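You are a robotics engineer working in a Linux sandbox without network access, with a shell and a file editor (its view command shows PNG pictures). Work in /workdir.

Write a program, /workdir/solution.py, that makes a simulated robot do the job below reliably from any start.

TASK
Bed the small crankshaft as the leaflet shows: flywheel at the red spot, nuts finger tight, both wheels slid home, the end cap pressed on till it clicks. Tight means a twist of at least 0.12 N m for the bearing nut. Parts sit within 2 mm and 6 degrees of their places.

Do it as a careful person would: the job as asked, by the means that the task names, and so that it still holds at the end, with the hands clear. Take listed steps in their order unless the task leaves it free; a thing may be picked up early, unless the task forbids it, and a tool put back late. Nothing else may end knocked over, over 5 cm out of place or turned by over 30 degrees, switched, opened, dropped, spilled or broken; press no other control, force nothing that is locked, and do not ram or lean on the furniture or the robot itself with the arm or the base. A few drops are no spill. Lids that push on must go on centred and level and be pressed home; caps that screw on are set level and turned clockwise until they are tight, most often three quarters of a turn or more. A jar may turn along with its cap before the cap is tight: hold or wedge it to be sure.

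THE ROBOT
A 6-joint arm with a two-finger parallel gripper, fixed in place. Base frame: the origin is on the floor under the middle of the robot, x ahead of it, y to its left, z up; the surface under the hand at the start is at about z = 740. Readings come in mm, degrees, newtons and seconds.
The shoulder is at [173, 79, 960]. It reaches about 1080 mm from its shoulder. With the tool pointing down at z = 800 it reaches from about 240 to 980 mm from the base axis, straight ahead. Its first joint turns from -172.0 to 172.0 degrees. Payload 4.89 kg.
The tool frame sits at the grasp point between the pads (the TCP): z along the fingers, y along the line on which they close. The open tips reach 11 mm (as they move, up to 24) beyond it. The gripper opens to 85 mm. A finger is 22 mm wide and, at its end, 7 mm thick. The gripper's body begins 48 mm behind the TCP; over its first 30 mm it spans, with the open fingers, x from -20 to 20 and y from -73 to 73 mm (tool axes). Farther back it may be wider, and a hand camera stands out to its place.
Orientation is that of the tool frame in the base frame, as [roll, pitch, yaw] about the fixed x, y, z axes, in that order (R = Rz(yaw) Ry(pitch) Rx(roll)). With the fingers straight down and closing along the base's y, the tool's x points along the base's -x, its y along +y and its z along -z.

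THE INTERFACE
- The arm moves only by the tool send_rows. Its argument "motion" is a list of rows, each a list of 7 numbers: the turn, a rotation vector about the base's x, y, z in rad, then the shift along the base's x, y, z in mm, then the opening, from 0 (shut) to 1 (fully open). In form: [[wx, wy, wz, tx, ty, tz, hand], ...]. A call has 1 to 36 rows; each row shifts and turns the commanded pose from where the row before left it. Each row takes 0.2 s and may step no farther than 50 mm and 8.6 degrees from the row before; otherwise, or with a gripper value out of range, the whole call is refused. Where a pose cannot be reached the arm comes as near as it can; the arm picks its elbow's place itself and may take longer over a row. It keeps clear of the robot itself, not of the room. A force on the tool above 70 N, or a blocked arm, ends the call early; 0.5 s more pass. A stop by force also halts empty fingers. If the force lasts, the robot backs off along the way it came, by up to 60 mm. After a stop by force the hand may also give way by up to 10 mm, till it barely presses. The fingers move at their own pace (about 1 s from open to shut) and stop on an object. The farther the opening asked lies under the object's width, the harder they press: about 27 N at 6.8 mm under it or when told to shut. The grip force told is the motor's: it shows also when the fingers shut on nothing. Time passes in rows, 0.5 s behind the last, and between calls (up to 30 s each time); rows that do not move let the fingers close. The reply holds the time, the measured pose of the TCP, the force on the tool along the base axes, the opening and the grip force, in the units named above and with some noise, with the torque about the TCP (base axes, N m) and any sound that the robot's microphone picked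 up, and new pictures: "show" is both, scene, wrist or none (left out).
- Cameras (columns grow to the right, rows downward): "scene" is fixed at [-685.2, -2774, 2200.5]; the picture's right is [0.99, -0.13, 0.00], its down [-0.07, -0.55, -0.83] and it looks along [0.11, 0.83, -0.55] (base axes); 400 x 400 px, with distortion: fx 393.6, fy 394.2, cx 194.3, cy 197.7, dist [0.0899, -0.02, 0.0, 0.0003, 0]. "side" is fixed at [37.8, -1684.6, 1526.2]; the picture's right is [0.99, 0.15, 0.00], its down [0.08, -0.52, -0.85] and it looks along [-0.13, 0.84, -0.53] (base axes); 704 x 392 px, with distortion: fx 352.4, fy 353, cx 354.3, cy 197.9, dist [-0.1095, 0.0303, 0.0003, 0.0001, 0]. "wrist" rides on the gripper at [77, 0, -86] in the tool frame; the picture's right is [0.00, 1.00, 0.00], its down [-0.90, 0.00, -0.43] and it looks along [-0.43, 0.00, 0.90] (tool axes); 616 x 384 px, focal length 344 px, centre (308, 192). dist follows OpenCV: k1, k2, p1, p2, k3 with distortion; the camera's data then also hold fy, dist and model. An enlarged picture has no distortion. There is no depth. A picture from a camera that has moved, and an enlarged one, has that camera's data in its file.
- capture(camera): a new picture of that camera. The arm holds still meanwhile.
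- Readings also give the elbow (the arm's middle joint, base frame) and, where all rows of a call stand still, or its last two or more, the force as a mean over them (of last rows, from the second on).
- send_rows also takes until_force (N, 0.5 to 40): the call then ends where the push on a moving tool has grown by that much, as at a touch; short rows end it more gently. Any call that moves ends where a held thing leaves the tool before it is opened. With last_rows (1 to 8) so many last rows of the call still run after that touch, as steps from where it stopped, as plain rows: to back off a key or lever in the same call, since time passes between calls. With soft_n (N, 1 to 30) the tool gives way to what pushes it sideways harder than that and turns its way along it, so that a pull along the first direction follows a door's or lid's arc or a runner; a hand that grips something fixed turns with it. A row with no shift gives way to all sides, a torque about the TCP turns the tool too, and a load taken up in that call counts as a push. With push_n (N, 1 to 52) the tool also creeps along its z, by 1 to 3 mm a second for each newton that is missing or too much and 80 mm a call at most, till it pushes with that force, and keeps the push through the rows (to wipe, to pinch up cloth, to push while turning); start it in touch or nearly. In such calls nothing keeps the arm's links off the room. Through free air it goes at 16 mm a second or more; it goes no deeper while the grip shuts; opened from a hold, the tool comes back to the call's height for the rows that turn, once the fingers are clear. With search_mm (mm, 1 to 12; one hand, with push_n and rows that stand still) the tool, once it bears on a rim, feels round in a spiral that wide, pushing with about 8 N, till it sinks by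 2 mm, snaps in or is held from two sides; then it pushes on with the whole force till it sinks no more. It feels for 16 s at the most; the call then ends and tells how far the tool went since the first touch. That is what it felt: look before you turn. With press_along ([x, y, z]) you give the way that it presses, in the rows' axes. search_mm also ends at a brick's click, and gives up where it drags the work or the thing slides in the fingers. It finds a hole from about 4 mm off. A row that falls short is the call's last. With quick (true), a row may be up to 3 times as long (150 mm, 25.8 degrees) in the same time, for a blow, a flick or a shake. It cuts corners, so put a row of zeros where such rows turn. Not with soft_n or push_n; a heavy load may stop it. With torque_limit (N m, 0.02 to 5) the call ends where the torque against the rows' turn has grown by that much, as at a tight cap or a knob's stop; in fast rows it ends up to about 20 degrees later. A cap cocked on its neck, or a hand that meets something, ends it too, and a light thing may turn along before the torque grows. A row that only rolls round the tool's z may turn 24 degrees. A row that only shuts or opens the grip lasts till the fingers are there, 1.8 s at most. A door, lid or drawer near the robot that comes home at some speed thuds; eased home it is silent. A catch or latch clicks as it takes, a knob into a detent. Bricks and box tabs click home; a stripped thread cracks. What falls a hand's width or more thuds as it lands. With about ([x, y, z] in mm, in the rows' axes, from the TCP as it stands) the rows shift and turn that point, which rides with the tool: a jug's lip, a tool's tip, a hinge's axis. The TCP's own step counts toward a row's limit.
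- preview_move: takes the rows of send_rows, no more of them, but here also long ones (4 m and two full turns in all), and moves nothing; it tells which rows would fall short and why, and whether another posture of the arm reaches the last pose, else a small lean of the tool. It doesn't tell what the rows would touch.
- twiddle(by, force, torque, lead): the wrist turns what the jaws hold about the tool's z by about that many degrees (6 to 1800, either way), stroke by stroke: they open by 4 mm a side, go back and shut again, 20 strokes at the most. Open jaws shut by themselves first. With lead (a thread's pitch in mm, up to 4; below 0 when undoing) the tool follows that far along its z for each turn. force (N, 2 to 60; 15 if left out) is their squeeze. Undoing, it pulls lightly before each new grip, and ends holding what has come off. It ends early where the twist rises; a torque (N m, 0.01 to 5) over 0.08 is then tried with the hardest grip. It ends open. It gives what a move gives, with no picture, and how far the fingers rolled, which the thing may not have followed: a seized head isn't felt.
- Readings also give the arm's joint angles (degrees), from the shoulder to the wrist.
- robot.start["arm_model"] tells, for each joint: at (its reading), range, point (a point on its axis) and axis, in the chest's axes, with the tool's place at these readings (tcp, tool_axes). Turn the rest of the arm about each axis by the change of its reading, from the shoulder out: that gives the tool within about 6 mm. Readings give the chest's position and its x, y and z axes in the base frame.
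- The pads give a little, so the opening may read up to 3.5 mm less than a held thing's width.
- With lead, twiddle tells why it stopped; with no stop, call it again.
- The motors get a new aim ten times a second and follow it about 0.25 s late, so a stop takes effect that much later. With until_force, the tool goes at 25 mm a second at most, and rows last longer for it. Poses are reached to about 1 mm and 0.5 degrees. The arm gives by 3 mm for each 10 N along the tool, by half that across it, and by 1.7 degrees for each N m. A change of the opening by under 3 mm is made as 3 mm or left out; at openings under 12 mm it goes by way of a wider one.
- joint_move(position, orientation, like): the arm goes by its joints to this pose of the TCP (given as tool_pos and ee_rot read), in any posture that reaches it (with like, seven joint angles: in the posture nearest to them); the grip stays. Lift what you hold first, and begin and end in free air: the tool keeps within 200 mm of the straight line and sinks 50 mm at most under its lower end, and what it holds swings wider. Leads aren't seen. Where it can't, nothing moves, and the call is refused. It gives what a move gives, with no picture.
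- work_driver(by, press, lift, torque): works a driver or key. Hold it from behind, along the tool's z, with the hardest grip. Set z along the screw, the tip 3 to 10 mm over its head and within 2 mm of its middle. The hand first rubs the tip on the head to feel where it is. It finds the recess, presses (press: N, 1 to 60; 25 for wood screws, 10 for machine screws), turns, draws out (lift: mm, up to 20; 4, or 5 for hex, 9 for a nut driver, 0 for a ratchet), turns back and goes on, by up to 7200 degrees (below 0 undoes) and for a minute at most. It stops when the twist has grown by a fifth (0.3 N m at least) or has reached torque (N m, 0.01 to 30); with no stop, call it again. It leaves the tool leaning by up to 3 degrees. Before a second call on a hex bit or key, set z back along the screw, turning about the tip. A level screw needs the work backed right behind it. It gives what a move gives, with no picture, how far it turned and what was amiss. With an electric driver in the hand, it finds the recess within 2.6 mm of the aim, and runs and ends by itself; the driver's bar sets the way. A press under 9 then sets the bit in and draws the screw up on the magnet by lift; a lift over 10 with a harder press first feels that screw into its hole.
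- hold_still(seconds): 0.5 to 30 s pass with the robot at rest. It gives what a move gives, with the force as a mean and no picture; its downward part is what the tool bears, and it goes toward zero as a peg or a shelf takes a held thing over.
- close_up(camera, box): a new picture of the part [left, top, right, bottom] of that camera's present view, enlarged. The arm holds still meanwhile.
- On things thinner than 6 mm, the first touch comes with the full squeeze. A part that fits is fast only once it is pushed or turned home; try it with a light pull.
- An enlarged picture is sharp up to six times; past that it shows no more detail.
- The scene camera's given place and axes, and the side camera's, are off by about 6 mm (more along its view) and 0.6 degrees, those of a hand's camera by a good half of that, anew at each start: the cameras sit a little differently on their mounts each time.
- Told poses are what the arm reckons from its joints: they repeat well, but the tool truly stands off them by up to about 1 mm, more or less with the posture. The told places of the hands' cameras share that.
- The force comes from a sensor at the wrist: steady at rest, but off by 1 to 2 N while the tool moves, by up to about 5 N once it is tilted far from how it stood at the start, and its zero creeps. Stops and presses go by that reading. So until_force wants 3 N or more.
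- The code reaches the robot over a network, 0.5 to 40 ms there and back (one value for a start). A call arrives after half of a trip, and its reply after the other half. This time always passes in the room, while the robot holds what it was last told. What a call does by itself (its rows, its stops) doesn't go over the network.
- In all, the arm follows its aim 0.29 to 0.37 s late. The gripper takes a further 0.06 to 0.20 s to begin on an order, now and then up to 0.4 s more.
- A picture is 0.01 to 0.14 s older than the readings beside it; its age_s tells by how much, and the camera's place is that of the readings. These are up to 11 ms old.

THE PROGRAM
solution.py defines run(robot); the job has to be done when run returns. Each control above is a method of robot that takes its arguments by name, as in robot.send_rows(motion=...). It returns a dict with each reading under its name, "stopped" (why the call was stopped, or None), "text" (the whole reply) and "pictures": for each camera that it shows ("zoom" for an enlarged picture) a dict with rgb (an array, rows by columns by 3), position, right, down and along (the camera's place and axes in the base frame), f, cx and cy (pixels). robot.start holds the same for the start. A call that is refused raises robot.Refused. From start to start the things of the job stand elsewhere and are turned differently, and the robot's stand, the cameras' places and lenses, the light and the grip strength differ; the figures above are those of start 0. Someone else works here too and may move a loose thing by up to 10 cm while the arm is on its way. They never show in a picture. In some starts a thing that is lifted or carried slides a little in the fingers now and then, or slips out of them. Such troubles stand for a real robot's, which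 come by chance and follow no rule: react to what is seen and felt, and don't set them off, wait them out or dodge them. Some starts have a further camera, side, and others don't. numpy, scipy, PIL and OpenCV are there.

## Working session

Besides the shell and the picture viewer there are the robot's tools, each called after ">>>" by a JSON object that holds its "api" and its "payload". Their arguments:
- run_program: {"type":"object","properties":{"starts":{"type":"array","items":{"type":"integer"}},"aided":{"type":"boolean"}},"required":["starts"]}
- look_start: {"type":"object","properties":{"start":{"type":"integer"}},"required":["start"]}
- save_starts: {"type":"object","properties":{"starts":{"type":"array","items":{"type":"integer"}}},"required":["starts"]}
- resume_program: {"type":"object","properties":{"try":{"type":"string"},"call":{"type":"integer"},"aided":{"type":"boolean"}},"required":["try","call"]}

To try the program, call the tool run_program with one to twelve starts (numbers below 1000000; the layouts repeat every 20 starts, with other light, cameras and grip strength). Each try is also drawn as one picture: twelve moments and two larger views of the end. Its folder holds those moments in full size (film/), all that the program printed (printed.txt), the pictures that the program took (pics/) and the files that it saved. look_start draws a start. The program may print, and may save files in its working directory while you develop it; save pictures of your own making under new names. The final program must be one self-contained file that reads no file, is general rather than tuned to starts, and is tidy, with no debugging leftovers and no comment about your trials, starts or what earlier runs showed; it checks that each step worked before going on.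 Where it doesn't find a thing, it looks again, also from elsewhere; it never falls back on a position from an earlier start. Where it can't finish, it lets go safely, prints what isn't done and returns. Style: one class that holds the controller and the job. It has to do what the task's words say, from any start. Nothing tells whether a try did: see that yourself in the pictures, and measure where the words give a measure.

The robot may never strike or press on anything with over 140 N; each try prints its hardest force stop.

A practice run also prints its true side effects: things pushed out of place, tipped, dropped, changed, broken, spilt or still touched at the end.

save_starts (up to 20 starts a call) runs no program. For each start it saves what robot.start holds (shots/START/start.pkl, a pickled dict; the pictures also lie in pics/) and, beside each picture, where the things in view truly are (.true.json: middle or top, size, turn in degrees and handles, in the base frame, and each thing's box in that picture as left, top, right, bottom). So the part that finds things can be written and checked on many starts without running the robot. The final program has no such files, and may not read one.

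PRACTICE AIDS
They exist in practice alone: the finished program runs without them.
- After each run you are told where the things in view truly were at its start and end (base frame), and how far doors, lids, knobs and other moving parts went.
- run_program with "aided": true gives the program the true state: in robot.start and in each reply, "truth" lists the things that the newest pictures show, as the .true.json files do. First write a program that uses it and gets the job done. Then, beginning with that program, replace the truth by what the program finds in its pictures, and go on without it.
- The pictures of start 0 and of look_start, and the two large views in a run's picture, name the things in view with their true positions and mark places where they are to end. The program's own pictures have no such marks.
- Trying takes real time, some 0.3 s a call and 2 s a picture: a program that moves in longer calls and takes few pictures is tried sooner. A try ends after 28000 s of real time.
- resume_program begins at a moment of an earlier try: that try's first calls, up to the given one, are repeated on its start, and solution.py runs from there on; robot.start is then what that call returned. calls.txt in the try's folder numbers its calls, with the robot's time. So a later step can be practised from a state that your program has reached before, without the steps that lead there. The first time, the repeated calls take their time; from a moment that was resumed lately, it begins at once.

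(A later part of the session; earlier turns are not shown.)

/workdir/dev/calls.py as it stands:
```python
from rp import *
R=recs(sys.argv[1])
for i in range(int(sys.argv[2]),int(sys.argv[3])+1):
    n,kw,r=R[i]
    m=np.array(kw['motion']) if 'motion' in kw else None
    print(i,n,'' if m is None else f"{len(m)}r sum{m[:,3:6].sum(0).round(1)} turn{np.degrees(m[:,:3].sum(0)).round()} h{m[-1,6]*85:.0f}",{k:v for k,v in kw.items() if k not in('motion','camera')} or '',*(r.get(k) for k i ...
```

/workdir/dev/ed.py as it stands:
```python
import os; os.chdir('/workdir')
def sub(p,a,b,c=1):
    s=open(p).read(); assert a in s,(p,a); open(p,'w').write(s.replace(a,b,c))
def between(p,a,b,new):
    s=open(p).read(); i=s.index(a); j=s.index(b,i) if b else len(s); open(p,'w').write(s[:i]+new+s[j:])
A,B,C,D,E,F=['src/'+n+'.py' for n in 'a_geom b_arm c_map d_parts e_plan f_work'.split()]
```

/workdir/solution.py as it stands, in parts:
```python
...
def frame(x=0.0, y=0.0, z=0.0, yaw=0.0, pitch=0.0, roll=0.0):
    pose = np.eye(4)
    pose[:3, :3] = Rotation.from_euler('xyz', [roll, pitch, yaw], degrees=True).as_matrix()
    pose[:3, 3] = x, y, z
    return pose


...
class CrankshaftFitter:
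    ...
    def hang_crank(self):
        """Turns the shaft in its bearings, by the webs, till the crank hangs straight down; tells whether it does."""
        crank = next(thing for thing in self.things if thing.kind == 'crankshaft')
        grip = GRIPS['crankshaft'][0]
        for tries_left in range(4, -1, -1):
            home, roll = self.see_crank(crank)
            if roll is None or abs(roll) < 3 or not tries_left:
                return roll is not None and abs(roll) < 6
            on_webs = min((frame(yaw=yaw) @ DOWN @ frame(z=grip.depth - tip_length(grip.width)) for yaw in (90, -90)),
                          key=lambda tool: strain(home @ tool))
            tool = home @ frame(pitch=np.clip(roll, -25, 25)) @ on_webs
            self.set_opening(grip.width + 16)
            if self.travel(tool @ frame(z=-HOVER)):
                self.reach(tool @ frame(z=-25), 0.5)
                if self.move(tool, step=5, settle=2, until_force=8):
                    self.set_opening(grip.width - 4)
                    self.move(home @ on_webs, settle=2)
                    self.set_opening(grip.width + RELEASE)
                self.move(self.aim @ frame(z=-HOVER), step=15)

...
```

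>>> {"api": "run_program", "payload": {"starts": [172,173,174,175,176,177,178,179,182,183,184,189]}}

```text
start 172: the program ran to its end; ended at 1425 s after 500 calls; force stops 0; side effects: none; picture: runs/039_start172/film.png
truly, at the start (base frame, mm): 
truly, at the end (base frame, mm): small crankshaft middle [436.0, -498.0, 805.0], turned -44.0 degrees; half bearing middle [403.0, -531.0, 806.0], turned 45.0 degrees; half bearing middle [403.0, -530.0, 824.0], turned -135.0 degrees; bearing keep middle [403.0, -530.0, 838.0], turned -45.0 degrees; wick oiler middle [403.0, -531.0, 848.0], turned 178.0 degrees; half bearing middle [474.0, -460.0, 806.0], turned 45.0 degrees; half bearing middle [474.0, -459.0, 824.0], turned -135.0 degrees; bearing keep middle [473.0, -460.0, 838.0], turned -45.0 degrees; wick oiler middle [473.0, -460.0, 848.0], turned 121.0 degrees; flywheel middle [382.0, -552.0, 814.0], turned 23.0 degrees; bearing nut middle [493.0, -479.0, 848.0], turned -174.0 degrees; bearing nut middle [384.0, -511.0, 848.0], turned -174.0 degrees; bearing nut middle [422.0, -549.0, 848.0], turned 179.0 degrees; bearing nut middle [455.0, -441.0, 848.0], turned 118.0 degrees; end cap middle [365.0, -568.0, 815.0], turned 132.0 degrees; leaflet middle [708.0, -705.0, 873.0], turned -134.0 degrees
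The crankshaft is bedded, with all parts on.
drops 0 moved 1 plans 17 offerF 0 slideF 0 rolls ['10.0', '-2.1', '-1.8']

start 173: the program ran to its end; ended at 1492 s after 506 calls; force stops 0; side effects: none; picture: runs/039_start173/film.png
truly, at the start (base frame, mm): small crankshaft middle [730.0, -293.0, 774.0], turned 180.0 degrees; half bearing middle [495.0, -370.0, 749.0], turned -89.0 degrees; half bearing middle [575.0, -79.0, 749.0], turned -123.0 degrees; bearing keep middle [430.0, -274.0, 745.0], turned 152.0 degrees; wick oiler middle [539.0, 132.0, 754.0], turned -145.0 degrees; half bearing middle [670.0, -107.0, 749.0], turned 109.0 degrees; half bearing middle [734.0, -48.0, 749.0], turned -61.0 degrees; bearing keep middle [756.0, 104.0, 745.0], turned 0.0 degrees; wick oiler middle [608.0, -159.0, 754.0], turned 142.0 degrees; flywheel middle [615.0, -514.0, 801.0], turned 90.0 degrees; road pinion middle [740.0, 35.0, 784.0], turned -90.0 degrees; bearing nut middle [806.0, -233.0, 745.0], turned -116.0 degrees; bearing nut middle [815.0, -288.0, 745.0], turned -146.0 degrees; bearing nut middle [777.0, -459.0, 745.0], turned -135.0 degrees; end cap middle [745.0, -502.0, 784.0], turned 90.0 degrees
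truly, at the end (base frame, mm): small crankshaft middle [609.0, -294.0, 805.0], turned 179.0 degrees; half bearing middle [610.0, -240.0, 806.0], turned -90.0 degrees; half bearing middle [610.0, -340.0, 824.0], turned -90.0 degrees; bearing keep middle [610.0, -340.0, 838.0], turned 180.0 degrees; wick oiler middle [610.0, -339.0, 848.0], turned 170.0 degrees; half bearing middle [610.0, -340.0, 806.0], turned 90.0 degrees; half bearing middle [610.0, -240.0, 824.0], turned -90.0 degrees; bearing keep middle [610.0, -240.0, 838.0], turned 0.0 degrees; wick oiler middle [609.0, -240.0, 848.0], turned -158.0 degrees; flywheel middle [610.0, -371.0, 814.0], turned 163.0 degrees; road pinion middle [610.0, -211.0, 814.0], turned -180.0 degrees; bearing nut middle [583.0, -340.0, 848.0], turned -123.0 degrees; bearing nut middle [637.0, -240.0, 848.0], turned -124.0 degrees; bearing nut middle [637.0, -340.0, 848.0], turned -72.0 degrees; bearing nut middle [583.0, -240.0, 848.0], turned -12.0 degrees; end cap middle [610.0, -394.0, 815.0], turned 177.0 degrees
The crankshaft is bedded, with all parts on.
drops 0 moved 0 plans 19 offerF 0 slideF 0 rolls ['9.6', '0.3', '2.0']

start 174: the program ran to its end; ended at 1378 s after 464 calls; force stops 0; side effects: none; picture: runs/039_start174/film.png
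truly, at the start (base frame, mm): 
truly, at the end (base frame, mm): small crankshaft middle [609.0, -244.0, 805.0], turned 180.0 degrees; half bearing middle [610.0, -290.0, 806.0], turned -90.0 degrees; half bearing middle [610.0, -290.0, 824.0], turned -90.0 degrees; bearing keep middle [610.0, -290.0, 838.0], turned -180.0 degrees; wick oiler middle [610.0, -189.0, 848.0], turned 143.0 degrees; half bearing middle [610.0, -189.0, 806.0], turned 90.0 degrees; half bearing middle [610.0, -189.0, 824.0], turned -90.0 degrees; bearing keep middle [610.0, -190.0, 838.0], turned 179.0 degrees; wick oiler middle [610.0, -290.0, 848.0], turned -71.0 degrees; flywheel middle [610.0, -320.0, 814.0], turned 170.0 degrees; road pinion middle [610.0, -161.0, 814.0], turned -180.0 degrees; bearing nut middle [583.0, -290.0, 848.0], turned 171.0 degrees; bearing nut middle [583.0, -190.0, 848.0], turned 42.0 degrees; bearing nut middle [637.0, -290.0, 848.0], turned -75.0 degrees; bearing nut middle [637.0, -190.0, 848.0], turned 112.0 degrees; leaflet middle [946.0, -266.0, 873.0], turned -93.0 degrees
The crankshaft is bedded, with all parts on.
drops 0 moved 0 plans 16 offerF 0 slideF 0 rolls ['8.8', '2.4', '2.6']

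start 175: the program ran to its end; ended at 1378 s after 505 calls; force stops 0; side effects: none; picture: runs/039_start175/film.png
truly, at the start (base frame, mm): 
truly, at the end (base frame, mm): small crankshaft middle [610.0, -194.0, 805.0], turned 1.0 degrees; half bearing middle [610.0, -140.0, 806.0], turned -90.0 degrees; half bearing middle [610.0, -240.0, 824.0], turned -90.0 degrees; bearing keep middle [610.0, -240.0, 838.0], turned -180.0 degrees; wick oiler middle [610.0, -140.0, 848.0], turned 5.0 degrees; half bearing middle [610.0, -240.0, 806.0], turned -90.0 degrees; half bearing middle [610.0, -140.0, 824.0], turned -90.0 degrees; bearing keep middle [610.0, -140.0, 838.0], turned 0.0 degrees; wick oiler middle [610.0, -240.0, 848.0], turned -177.0 degrees; flywheel middle [610.0, -270.0, 814.0], turned 173.0 degrees; road pinion middle [610.0, -110.0, 814.0], turned -94.0 degrees; bearing nut middle [583.0, -240.0, 848.0], turned -43.0 degrees; bearing nut middle [637.0, -140.0, 848.0], turned -126.0 degrees; bearing nut middle [637.0, -240.0, 848.0], turned -135.0 degrees; bearing nut middle [583.0, -140.0, 848.0], turned -135.0 degrees; end cap middle [610.0, -293.0, 815.0], turned 180.0 degrees
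The nut slipped out of the fingers and has to be found again.
The crankshaft is bedded, with all parts on.
drops 1 moved 0 plans 17 offerF 1 slideF 0 rolls ['10.5', '-1.4', '-9.8', '-0.7']

start 176: the program ran to its end; ended at 1414 s after 513 calls; force stops 0; side effects: none; picture: runs/039_start176/film.png
truly, at the start (base frame, mm): small crankshaft middle [730.0, 7.0, 774.0], turned -180.0 degrees; half bearing middle [684.0, -43.0, 749.0], turned 177.0 degrees; half bearing middle [655.0, 182.0, 749.0], turned -115.0 degrees; bearing keep middle [804.0, 364.0, 745.0], turned 79.0 degrees; wick oiler middle [752.0, 279.0, 754.0], turned 125.0 degrees; half bearing middle [612.0, 416.0, 749.0], turned 65.0 degrees; half bearing middle [714.0, 229.0, 749.0], turned -113.0 degrees; bearing keep middle [705.0, 358.0, 745.0], turned 84.0 degrees; flywheel middle [615.0, -214.0, 801.0], turned 90.0 degrees; road pinion middle [740.0, 335.0, 784.0], turned -90.0 degrees; bearing nut middle [793.0, 16.0, 745.0], turned -99.0 degrees; bearing nut middle [796.0, -46.0, 745.0], turned -87.0 degrees; bearing nut middle [815.0, -198.0, 745.0], turned 74.0 degrees; end cap middle [745.0, -202.0, 784.0], turned 90.0 degrees
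truly, at the end (base frame, mm): small crankshaft middle [610.0, 6.0, 805.0], turned 2.0 degrees; half bearing middle [610.0, 61.0, 806.0], turned -90.0 degrees; half bearing middle [610.0, -40.0, 824.0], turned -90.0 degrees; bearing keep middle [610.0, -39.0, 838.0], turned 0.0 degrees; wick oiler middle [610.0, 60.0, 848.0], turned 20.0 degrees; half bearing middle [610.0, -40.0, 806.0], turned 90.0 degrees; half bearing middle [610.0, 61.0, 824.0], turned -90.0 degrees; bearing keep middle [610.0, 60.0, 838.0], turned 0.0 degrees; wick oiler middle [610.0, -39.0, 848.0], turned -141.0 degrees; flywheel middle [610.0, -70.0, 814.0], turned 8.0 degrees; road pinion middle [610.0, 89.0, 814.0], turned -180.0 degrees; bearing nut middle [637.0, -40.0, 848.0], turned -15.0 degrees; bearing nut middle [583.0, -40.0, 848.0], turned -127.0 degrees; bearing nut middle [637.0, 60.0, 848.0], turned -127.0 degrees; bearing nut middle [583.0, 60.0, 848.0], turned 45.0 degrees; leaflet middle [950.0, -11.0, 873.0], turned -88.0 degrees
The crankshaft is bedded, with all parts on.
drops 0 moved 1 plans 18 offerF 0 slideF 0 rolls ['8.7', '0.0', '10.2', '-2.2']

start 177: the program ran to its end; ended at 1529 s after 543 calls; force stops 0; side effects: none; picture: runs/039_start177/film.png
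truly, at the start (base frame, mm): small crankshaft middle [680.0, -93.0, 774.0], turned 180.0 degrees; half bearing middle [424.0, -119.0, 749.0], turned 13.0 degrees; half bearing middle [484.0, 111.0, 749.0], turned -96.0 degrees; bearing keep middle [587.0, 313.0, 745.0], turned 5.0 degrees; half bearing middle [796.0, 200.0, 749.0], turned -98.0 degrees; half bearing middle [503.0, 164.0, 749.0], turned -86.0 degrees; bearing keep middle [736.0, 103.0, 745.0], turned -68.0 degrees; wick oiler middle [746.0, 177.0, 754.0], turned -52.0 degrees; flywheel middle [565.0, -314.0, 801.0], turned 90.0 degrees; road pinion middle [690.0, 235.0, 784.0], turned -90.0 degrees; bearing nut middle [737.0, 25.0, 745.0], turned -122.0 degrees; bearing nut middle [741.0, -79.0, 745.0], turned -39.0 degrees; bearing nut middle [662.0, -218.0, 745.0], turned -176.0 degrees; end cap middle [695.0, -302.0, 784.0], turned 90.0 degrees; leaflet middle [891.0, -93.0, 873.0], turned -90.0 degrees
truly, at the end (base frame, mm): small crankshaft middle [560.0, -94.0, 805.0], turned 1.0 degrees; half bearing middle [560.0, -140.0, 806.0], turned 90.0 degrees; half bearing middle [560.0, -140.0, 824.0], turned -90.0 degrees; bearing keep middle [560.0, -140.0, 838.0], turned 0.0 degrees; wick oiler middle [560.0, -40.0, 848.0], turned 131.0 degrees; half bearing middle [560.0, -40.0, 806.0], turned -90.0 degrees; half bearing middle [560.0, -40.0, 824.0], turned -90.0 degrees; bearing keep middle [560.0, -40.0, 838.0], turned 0.0 degrees; wick oiler middle [560.0, -140.0, 848.0], turned -82.0 degrees; flywheel middle [560.0, -171.0, 814.0], turned 150.0 degrees; bearing nut middle [587.0, -140.0, 848.0], turned -134.0 degrees; bearing nut middle [587.0, -40.0, 848.0], turned -66.0 degrees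; bearing nut middle [533.0, -140.0, 848.0], turned 174.0 degrees; bearing nut middle [533.0, -40.0, 848.0], turned 106.0 degrees; end cap middle [560.0, -194.0, 815.0], turned 179.0 degrees; leaflet middle [891.0, -93.0, 873.0], turned -90.0 degrees
The oiler slipped out of the fingers and has to be found again.
The crankshaft is bedded, with all parts on.
drops 1 moved 0 plans 22 offerF 1 slideF 0 rolls ['10.9', '0.2', '-4.3', '-1.1']

start 178: the program ran to its end; ended at 1363 s after 482 calls; force stops 0; side effects: none; picture: runs/039_start178/film.png
truly, at the start (base frame, mm): 
truly, at the end (base frame, mm): small crankshaft middle [561.0, -94.0, 805.0], turned 1.0 degrees; half bearing middle [560.0, -140.0, 806.0], turned 90.0 degrees; half bearing middle [560.0, -39.0, 824.0], turned -90.0 degrees; bearing keep middle [560.0, -40.0, 838.0], turned 0.0 degrees; wick oiler middle [560.0, -140.0, 848.0], turned -52.0 degrees; half bearing middle [560.0, -140.0, 824.0], turned -90.0 degrees; bearing keep middle [560.0, -140.0, 838.0], turned -180.0 degrees; wick oiler middle [560.0, -40.0, 848.0], turned 107.0 degrees; flywheel middle [560.0, -170.0, 814.0], turned 62.0 degrees; bearing nut middle [587.0, -140.0, 848.0], turned -134.0 degrees; bearing nut middle [587.0, -40.0, 848.0], turned 54.0 degrees; bearing nut middle [533.0, -140.0, 848.0], turned -66.0 degrees; bearing nut middle [533.0, -40.0, 848.0], turned -74.0 degrees; leaflet middle [899.0, -90.0, 873.0], turned -90.0 degrees
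The crankshaft is bedded, with all parts on.
drops 0 moved 1 plans 17 offerF 0 slideF 0 rolls ['11.2', '-1.7', '-2.0']

start 179: the program ran to its end; ended at 1470 s after 544 calls; force stops 0; side effects: none; picture: runs/039_start179/film.png
truly, at the start (base frame, mm): 
truly, at the end (base frame, mm): small crankshaft middle [660.0, -94.0, 805.0], turned 178.0 degrees; half bearing middle [660.0, -140.0, 806.0], turned -90.0 degrees; half bearing middle [660.0, -39.0, 824.0], turned -90.0 degrees; bearing keep middle [660.0, -140.0, 838.0], turned 180.0 degrees; wick oiler middle [659.0, -140.0, 848.0], turned -4.0 degrees; half bearing middle [660.0, -39.0, 806.0], turned -90.0 degrees; half bearing middle [660.0, -140.0, 824.0], turned -90.0 degrees; bearing keep middle [660.0, -40.0, 838.0], turned -180.0 degrees; wick oiler middle [660.0, -40.0, 848.0], turned -4.0 degrees; flywheel middle [660.0, -170.0, 814.0], turned 35.0 degrees; bearing nut middle [633.0, -140.0, 848.0], turned 55.0 degrees; bearing nut middle [687.0, -140.0, 848.0], turned -134.0 degrees; bearing nut middle [687.0, -40.0, 848.0], turned -5.0 degrees; bearing nut middle [633.0, -40.0, 848.0], turned -74.0 degrees; end cap middle [660.0, -193.0, 815.0], turned 4.0 degrees; leaflet middle [997.0, -98.0, 873.0], turned -92.0 degrees
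The nut slipped out of the fingers and has to be found again.
The oiler slipped out of the fingers and has to be found again.
The crankshaft is bedded, with all parts on.
drops 2 moved 0 plans 19 offerF 2 slideF 0 rolls ['9.4', '-10.3', '9.7', '-0.1', '2.8']

start 182: the program ran to its end; ended at 1369 s after 506 calls; force stops 0; side effects: none; picture: runs/039_start182/film.png
truly, at the start (base frame, mm): 
truly, at the end (base frame, mm): small crankshaft middle [569.0, 294.0, 805.0], turned 46.0 degrees; half bearing middle [530.0, 332.0, 806.0], turned -45.0 degrees; half bearing middle [601.0, 261.0, 824.0], turned -45.0 degrees; bearing keep middle [531.0, 333.0, 838.0], turned -135.0 degrees; wick oiler middle [601.0, 262.0, 848.0], turned -18.0 degrees; half bearing middle [601.0, 261.0, 806.0], turned -45.0 degrees; half bearing middle [530.0, 333.0, 824.0], turned -45.0 degrees; bearing keep middle [601.0, 262.0, 838.0], turned -135.0 degrees; wick oiler middle [530.0, 332.0, 848.0], turned -136.0 degrees; flywheel middle [622.0, 240.0, 814.0], turned 91.0 degrees; road pinion middle [510.0, 353.0, 814.0], turned 44.0 degrees; bearing nut middle [549.0, 351.0, 848.0], turned 101.0 degrees; bearing nut middle [620.0, 281.0, 848.0], turned 153.0 degrees; bearing nut middle [582.0, 243.0, 848.0], turned 41.0 degrees; bearing nut middle [511.0, 313.0, 848.0], turned 153.0 degrees; leaflet middle [805.0, 536.0, 873.0], turned -45.0 degrees
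The crankshaft is bedded, with all parts on.
drops 0 moved 0 plans 16 offerF 0 slideF 0 rolls ['9.6', '-2.6', '-10.7', '9.0', '-2.2']

start 183: the program ran to its end; ended at 1368 s after 480 calls; force stops 0; side effects: none; picture: runs/039_start183/film.png
truly, at the start (base frame, mm): 
truly, at the end (base frame, mm): small crankshaft middle [640.0, 224.0, 805.0], turned 46.0 degrees; half bearing middle [672.0, 191.0, 806.0], turned 135.0 degrees; half bearing middle [601.0, 262.0, 824.0], turned -45.0 degrees; bearing keep middle [672.0, 191.0, 838.0], turned -135.0 degrees; wick oiler middle [601.0, 262.0, 848.0], turned -136.0 degrees; half bearing middle [601.0, 262.0, 806.0], turned -45.0 degrees; half bearing middle [672.0, 191.0, 824.0], turned -45.0 degrees; bearing keep middle [601.0, 262.0, 838.0], turned -135.0 degrees; wick oiler middle [671.0, 191.0, 848.0], turned -177.0 degrees; flywheel middle [694.0, 170.0, 814.0], turned 75.0 degrees; road pinion middle [581.0, 282.0, 814.0], turned -134.0 degrees; bearing nut middle [582.0, 243.0, 848.0], turned -151.0 degrees; bearing nut middle [620.0, 281.0, 848.0], turned -83.0 degrees; bearing nut middle [653.0, 172.0, 848.0], turned 157.0 degrees; bearing nut middle [691.0, 210.0, 848.0], turned -92.0 degrees; end cap middle [710.0, 153.0, 815.0], turned 47.0 degrees
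The crankshaft is bedded, with all parts on.
drops 0 moved 0 plans 16 offerF 0 slideF 0 rolls ['10.7', '-2.9', '-2.2']

start 184: the program ran to its end; ended at 1653 s after 583 calls; force stops 0; side effects: none; picture: runs/039_start184/film.png
truly, at the start (base frame, mm): 
truly, at the end (base frame, mm): small crankshaft middle [610.0, -94.0, 805.0], turned 179.0 degrees; half bearing middle [610.0, -140.0, 806.0], turned -90.0 degrees; half bearing middle [610.0, -140.0, 824.0], turned -90.0 degrees; bearing keep middle [610.0, -140.0, 838.0], turned -180.0 degrees; wick oiler middle [609.0, -40.0, 848.0], turned 156.0 degrees; half bearing middle [610.0, -39.0, 806.0], turned 90.0 degrees; half bearing middle [610.0, -39.0, 824.0], turned -90.0 degrees; bearing keep middle [610.0, -40.0, 838.0], turned 0.0 degrees; wick oiler middle [609.0, -140.0, 848.0], turned 94.0 degrees; flywheel middle [610.0, -170.0, 814.0], turned 114.0 degrees; road pinion middle [610.0, -10.0, 814.0], turned -179.0 degrees; bearing nut middle [583.0, -140.0, 848.0], turned 54.0 degrees; bearing nut middle [637.0, -40.0, 848.0], turned 174.0 degrees; bearing nut middle [583.0, -40.0, 848.0], turned 106.0 degrees; bearing nut middle [637.0, -140.0, 848.0], turned 46.0 degrees; leaflet middle [958.0, -80.0, 873.0], turned -91.0 degrees
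The half bearing slipped out of the fingers and has to be found again.
The half bearing slipped out of the fingers and has to be found again.
The end cap slipped out of the fingers and has to be found again.
The crankshaft is bedded, with all parts on.
drops 3 moved 0 plans 21 offerF 1 slideF 0 rolls ['10.3', '-3.6', '1.8', '1.1']

start 189: the program ran to its end; ended at 1441 s after 509 calls; force stops 0; side effects: none; picture: runs/039_start189/film.png
truly, at the start (base frame, mm): small crankshaft middle [592.0, -511.0, 774.0], turned 135.0 degrees; half bearing middle [734.0, -367.0, 749.0], turned -119.0 degrees; bearing keep middle [833.0, -81.0, 745.0], turned -129.0 degrees; wick oiler middle [496.0, -242.0, 754.0], turned -169.0 degrees; half bearing middle [801.0, -228.0, 749.0], turned 179.0 degrees; half bearing middle [563.0, -255.0, 749.0], turned -135.0 degrees; bearing keep middle [857.0, -150.0, 745.0], turned 62.0 degrees; wick oiler middle [501.0, -337.0, 754.0], turned -18.0 degrees; flywheel middle [354.0, -587.0, 801.0], turned 45.0 degrees; bearing nut middle [710.0, -482.0, 745.0], turned 39.0 degrees; bearing nut middle [664.0, -387.0, 745.0], turned 26.0 degrees; bearing nut middle [606.0, -579.0, 745.0], turned -46.0 degrees; end cap middle [454.0, -670.0, 784.0], turned 45.0 degrees
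truly, at the end (base frame, mm): small crankshaft middle [507.0, -428.0, 805.0], turned -44.0 degrees; half bearing middle [474.0, -460.0, 806.0], turned 45.0 degrees; half bearing middle [545.0, -389.0, 824.0], turned -135.0 degrees; bearing keep middle [474.0, -460.0, 838.0], turned 135.0 degrees; wick oiler middle [473.0, -459.0, 848.0], turned 175.0 degrees; half bearing middle [545.0, -389.0, 806.0], turned -135.0 degrees; half bearing middle [473.0, -460.0, 824.0], turned -135.0 degrees; bearing keep middle [544.0, -389.0, 838.0], turned -45.0 degrees; wick oiler middle [544.0, -389.0, 848.0], turned -11.0 degrees; flywheel middle [452.0, -481.0, 814.0], turned 124.0 degrees; bearing nut middle [455.0, -441.0, 848.0], turned 5.0 degrees; bearing nut middle [564.0, -408.0, 848.0], turned 6.0 degrees; bearing nut middle [493.0, -479.0, 848.0], turned -62.0 degrees; bearing nut middle [525.0, -370.0, 848.0], turned 60.0 degrees; end cap middle [436.0, -498.0, 815.0], turned 133.0 degrees; leaflet middle [749.0, -664.0, 873.0], turned -135.0 degrees
The crankshaft is bedded, with all parts on.
drops 0 moved 0 plans 18 offerF 0 slideF 0 rolls ['10.0', '-1.7', '-5.7', '-1.1']
```

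```bash
cd /workdir/dev; grep see_crank ../runs/039_start179/log.txt ../runs/039_start182/log.txt | cut -c1-130; n=$(grep see_crank ../runs/039_start179/log.txt | head -1 | sed 's/\[\([0-9]*\)\].*/\1/'); python calls.py 039_start179 $n $((n+46)) | cut -c1-170; grep -h see_crank ../runs/039_start*/log.txt | sed 's/.*\[\(0\.[0-9]*\)\].*/\1/' | sort | head -5
```

```text
../runs/039_start179/log.txt:[130] see_crank [0.1, 0.7, 75.5] 9.4 [0.88] []
../runs/039_start179/log.txt:[145] see_crank [0.2, 1.0, 76.1] -10.3 [0.85] []
../runs/039_start179/log.txt:[160] see_crank [0.1, 0.7, 76.0] 9.7 [0.88] []
../runs/039_start179/log.txt:[175] see_crank [-0.0, 0.8, 76.0] -0.1 [0.84] []
../runs/039_start179/log.txt:[543] see_crank [0.0, -0.6, 75.7] 2.8 [0.87] []
../runs/039_start182/log.txt:[139] see_crank [0.2, -0.2, 75.5] 9.6 [0.89] []
../runs/039_start182/log.txt:[151] see_crank [-0.2, -0.2, 75.4] -2.6 [0.89] []
../runs/039_start182/log.txt:[471] see_crank [0.0, -1.0, 75.0] -10.7 [0.85] []
../runs/039_start182/log.txt:[488] see_crank [-0.0, -1.0, 75.2] 9.0 [0.83] []
../runs/039_start182/log.txt:[505] see_crank [-0.3, -1.0, 75.6] -2.2 [0.87] []
130 close_up  {'box': [198, 58, 422, 198]}
131 send_rows 1r sum[0. 0. 0.] turn[0. 0. 0.] h44  [660.9, -94.9, 918.3] [-0.3, 0.3, -0.6] 44.4 0.1
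132 send_rows 4r sum[ 11.    4.4 -34.4] turn[ 9.  9. -1.] h44  [672.1, -90.1, 883.6] [-1.3, 1.2, -0.4] 44.4 0.0
133 send_rows 3r sum[ -4.9   0.  -29.6] turn[0. 0. 0.] h44  [667.0, -90.3, 854.4] [0.1, 0.0, -0.3] 44.4 0.1
134 send_rows 3r sum[ 0.3  0.3 -0.6] turn[0. 0. 0.] h44  [667.0, -90.3, 853.4] [-0.4, -0.1, -0.2] 44.4 0.0
135 send_rows 3r sum[0.2 0.1 0.2] turn[0. 0. 0.] h44  [667.0, -90.3, 853.4] [-0.7, 0.1, 0.1] 44.4 0.0
136 send_rows 3r sum[0.1 0.1 0.1] turn[0. 0. 0.] h44  [667.9, -90.0, 853.4] [-0.9, 0.1, -0.2] 44.4 0.0
137 send_rows 7r sum[ -4.1   0.  -24.7] turn[0. 0. 0.] h44 {'until_force': 8} [663.7, -89.5, 829.4] [-0.6, 0.6, -0.2] 44.4 0.1
138 send_rows 1r sum[0. 0. 0.] turn[0. 0. 0.] h24  [663.2, -89.5, 829.4] [-0.6, 0.4, -0.2] 27.9 15.4
139 send_rows 4r sum[-2.4  0.   0.2] turn[-0. -9.  0.] h24  [660.9, -89.8, 829.7] [-1.4, 1.1, 0.0] 27.6 16.0
140 send_rows 1r sum[0. 0. 0.] turn[0. 0. 0.] h36  [660.8, -89.7, 829.7] [-0.6, -0.5, -0.2] 36.3 0.0
141 send_rows 4r sum[ 0.  0. 55.] turn[-0.  0.  0.] h36  [661.4, -89.7, 884.6] [-1.4, 0.2, -0.4] 36.3 0.0
142 send_rows 4r sum[  0.2 -50.2  22.2] turn[15. -0. -0.] h36  [661.6, -140.4, 907.1] [-0.4, 0.4, -0.3] 36.3 0.0
143 close_up  {'box': [197, 59, 421, 198]}
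144 send_rows 6r sum[ 0.1 45.8 11.3] turn[-24.   0.  -0.] h36  [661.6, -94.6, 918.0] [0.0, 0.7, 0.0] 36.3 0.0
145 close_up  {'box': [197, 59, 421, 199]}
146 send_rows 1r sum[0. 0. 0.] turn[0. 0. 0.] h44  [661.6, -94.6, 918.0] [-0.2, 1.1, 0.1] 44.4 0.0
147 send_rows 4r sum[-12.7   4.6 -34. ] turn[  8. -10.   1.] h44  [648.6, -89.9, 884.3] [-0.1, 0.1, -1.0] 44.4 0.1
148 send_rows 3r sum[  5.4  -0.  -29.5] turn[0. 0. 0.] h44  [654.5, -89.6, 854.2] [-0.5, -0.3, -0.4] 44.4 0.1
149 send_rows 3r sum[-0.6 -0.2  0. ] turn[0. 0. 0.] h44  [653.3, -90.3, 854.5] [-0.1, 0.7, -0.7] 44.4 0.0
150 send_rows 3r sum[ 0.3  0.3 -0.1] turn[0. 0. 0.] h44  [654.4, -89.4, 854.4] [-0.6, 0.9, -0.4] 44.4 0.1
151 send_rows 3r sum[-0.2 -0.1 -0.1] turn[0. 0. 0.] h44  [654.4, -89.4, 854.4] [-0.9, 1.1, -0.2] 44.4 0.1
152 send_rows 8r sum[  4.5  -0.  -24.6] turn[0. 0. 0.] h44 {'until_force': 8} [658.1, -90.0, 829.7] [-0.6, 0.8, -0.1] 44.4 0.0
153 send_rows 1r sum[0. 0. 0.] turn[0. 0. 0.] h24  [658.1, -89.9, 829.8] [-0.5, 0.7, -0.3] 27.6 15.7
154 send_rows 4r sum[ 2.6 -0.   0.2] turn[ 0. 10. -0.] h24  [660.4, -90.1, 830.1] [-0.1, 0.8, -0.6] 27.6 15.6
155 send_rows 1r sum[0. 0. 0.] turn[0. 0. 0.] h36  [660.4, -90.1, 830.1] [-0.6, 0.1, -0.9] 36.3 0.1
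156 send_rows 4r sum[ 0.  0. 55.] turn[-0.  0.  0.] h36  [660.4, -89.9, 885.3] [0.1, 0.1, -0.5] 36.3 0.0
157 send_rows 4r sum[  0.1 -50.4  21.6] turn[15. -0. -0.] h36  [660.5, -140.5, 906.7] [-0.6, 0.8, -0.2] 36.3 0.1
158 close_up  {'box': [199, 58, 424, 198]}
159 send_rows 6r sum[ 0.1 45.8 11.3] turn[-24.   0.  -0.] h36  [661.0, -94.8, 918.4] [-0.1, 0.2, 0.4] 36.3 0.0
160 close_up  {'box': [198, 59, 422, 198]}
161 send_rows 1r sum[0. 0. 0.] turn[0. 0. 0.] h44  [661.0, -94.9, 918.4] [-0.2, 0.5, 0.2] 44.4 0.1
162 send_rows 4r sum[ 11.3   4.3 -34. ] turn[ 9. 10. -1.] h44  [671.6, -90.3, 884.0] [-0.4, 0.4, 0.5] 44.4 0.1
163 send_rows 3r sum[ -5.    0.  -29.6] turn[0. 0. 0.] h44  [667.3, -90.6, 854.3] [-0.5, -0.1, 0.5] 44.4 0.1
164 send_rows 3r sum[ 0.2  0.5 -0.1] turn[0. 0. 0.] h44  [667.3, -90.6, 854.4] [-0.3, 0.4, 0.5] 44.4 0.1
165 send_rows 3r sum[ 0.1  0.2 -0.1] turn[0. 0. 0.] h44  [667.8, -89.7, 854.4] [-0.4, 0.8, 0.1] 44.4 0.0
166 send_rows 3r sum[-0.1 -0.1 -0.1] turn[0. 0. 0.] h44  [667.8, -89.7, 854.4] [-0.7, 0.6, 0.1] 44.4 0.0
167 send_rows 8r sum[ -4.2   0.  -24.6] turn[0. 0. 0.] h44 {'until_force': 8} [662.9, -90.4, 829.6] [0.1, 0.4, 0.2] 44.4 0.1
168 send_rows 1r sum[0. 0. 0.] turn[0. 0. 0.] h24  [662.9, -90.4, 829.6] [0.0, 0.4, 0.8] 27.9 16.4
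169 send_rows 4r sum[-2.4  0.   0.2] turn[ -0. -10.   0.] h24  [660.5, -90.0, 829.8] [-0.7, 0.6, -0.3] 27.9 16.1
170 send_rows 1r sum[0. 0. 0.] turn[0. 0. 0.] h36  [660.5, -90.0, 829.8] [-0.3, 0.5, -0.6] 36.3 0.2
171 send_rows 4r sum[ 0.  0. 55.] turn[-0.  0.  0.] h36  [660.5, -90.1, 885.1] [-0.5, 0.0, -0.3] 36.3 0.0
172 send_rows 4r sum[  0.2 -50.1  21.7] turn[15. -0. -0.] h36  [660.8, -140.6, 906.6] [-0.3, 0.3, 0.4] 36.3 0.2
173 close_up  {'box': [198, 58, 423, 198]}
174 send_rows 6r sum[ 0.1 45.8 11.3] turn[-24.   0.  -0.] h36  [660.6, -94.7, 917.5] [-0.3, 0.5, -0.6] 36.3 0.1
175 close_up  {'box': [198, 59, 423, 199]}
176 send_rows 1r sum[0. 0. 0.] turn[0. 0. 0.] h40  [660.6, -94.8, 917.4] [-0.5, 0.5, -0.4] 40.5 0.1
0.83
0.84
0.85
0.85
0.85
```

```bash
cd /workdir/dev && python - <<'E'
exec(open('ed.py').read())
sub(F, '''        """Turns the shaft in its bearings, by the webs, till the crank hangs straight down; tells whether it does."""
''', '''        """Turns the shaft in its bearings, by the webs, till the crank hangs straight down; tells whether it does.

        Each turn is made a little short, so that the crank does not swing over to the other side.
        """
''')
sub(F, "for tries_left in range(4, -1, -1):", "for tries_left in range(7, -1, -1):")
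sub(F, "frame(pitch=np.clip(roll, -25, 25))", "frame(pitch=np.clip(0.87 * roll, -25, 25))")
E
cd /workdir && cat src/[a-z]_*.py > solution.py && python -c "import solution; print('ok')" && awk 'length>120{print FNR": "length}' solution.py; sed -n '/# ---- turning the crank/,$p' solution.py; md5sum solution.py; cp solution.py /tmp/final_candidate_2.py
```

```text
ok
    # ---- turning the crank

    def see_crank(self, crank):
        """The bedded crankshaft's pose with the crank straight down, and by how much it is turned from that."""
        home, views = self.base.pose @ frame(z=SHAFT_Z), []
        target, along = carry(home, -10 * Z), heading(home[:2, 1])
        for slant in (0, 24):
            for distance in (200, 250):
                poses = sorted((self.viewpoint(target, distance, along + yaw, slant) for yaw in (0, 180)), key=strain)
                if view := self.look_from(poses, target, 80):
                    views.append(view)
                    break
        others = [thing for thing in self.things if thing is not crank]
        seen = best_fit(views, crank.shape, [home @ frame(pitch=roll) for roll in range(-90, 91, 5)],
                        (1, 1, 0.5, 0.2, 3, 0.2), others, axes=home)
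        if seen.share < 0.55:
            return home, None
        crank.pose = placed(seen.pose, home[:3, 3])
        return placed(home, seen.pose[:3, 3]), turn_between(home, seen.pose) @ home[:3, 1]

    def hang_crank(self):
        """Turns the shaft in its bearings, by the webs, till the crank hangs straight down; tells whether it does.

        Each turn is made a little short, so that the crank does not swing over to the other side.
        """
        crank = next(thing for thing in self.things if thing.kind == 'crankshaft')
        grip = GRIPS['crankshaft'][0]
        for tries_left in range(7, -1, -1):
            home, roll = self.see_crank(crank)
            if roll is None or abs(roll) < 3 or not tries_left:
                return roll is not None and abs(roll) < 6
            on_webs = min((frame(yaw=yaw) @ DOWN @ frame(z=grip.depth - tip_length(grip.width)) for yaw in (90, -90)),
                          key=lambda tool: strain(home @ tool))
            tool = home @ frame(pitch=np.clip(0.87 * roll, -25, 25)) @ on_webs
            self.set_opening(grip.width + 16)
            if self.travel(tool @ frame(z=-HOVER)):
                self.reach(tool @ frame(z=-25), 0.5)
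                if self.move(tool, step=5, settle=2, until_force=8):
                    self.set_opening(grip.width - 4)
                    self.move(home @ on_webs, settle=2)
                    self.set_opening(grip.width + RELEASE)
                self.move(self.aim @ frame(z=-HOVER), step=15)

    # ---- the whole job

    def get_ready(self):
        """Finds the base, and maps everything round it."""
        for _ in range(3):
            self.mount, self.things = self.told_mount, []
            self.base = self.find_base()
            self.things.append(self.base)
            if self.calibrate():
                break
        else:
            raise RuntimeError('the base could not be measured')
        self.first_views = self.survey_views()
        self.map_fixtures(self.first_views)
        self.map_parts(self.first_views)
        self.first_parts = [Bag(**vars(thing)) for thing in self.things if thing.kind in (*TWINS, 'unknown')]

    def work(self):
        """Does the job, or as much of it as can be done, and ends with the hand empty and clear."""
        done = 0
        try:
            self.get_ready()
            for each in STEPS:
                self.install(each)
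                done += 1
                if each.kind == 'crankshaft':
                    self.hang_crank()
            if not self.hang_crank():
                print('The crank is not seen to hang straight down.')
            print('The crankshaft is bedded, with all parts on.')
        except Exception as trouble:
            left = [f'{count} x {kind}' for kind, count in Counter(each.kind for each in STEPS[done:]).items()]
            print(f'Stopped: {trouble}. Not fitted:', ', '.join(left) or 'nothing')
        self.set_down()
        self.travel(self.raised(self.aim, self.table + 300))


def run(robot):
    CrankshaftFitter(robot).work()
d651c9a60e9e9d3032dc7dd8fd766b2f  solution.py
```

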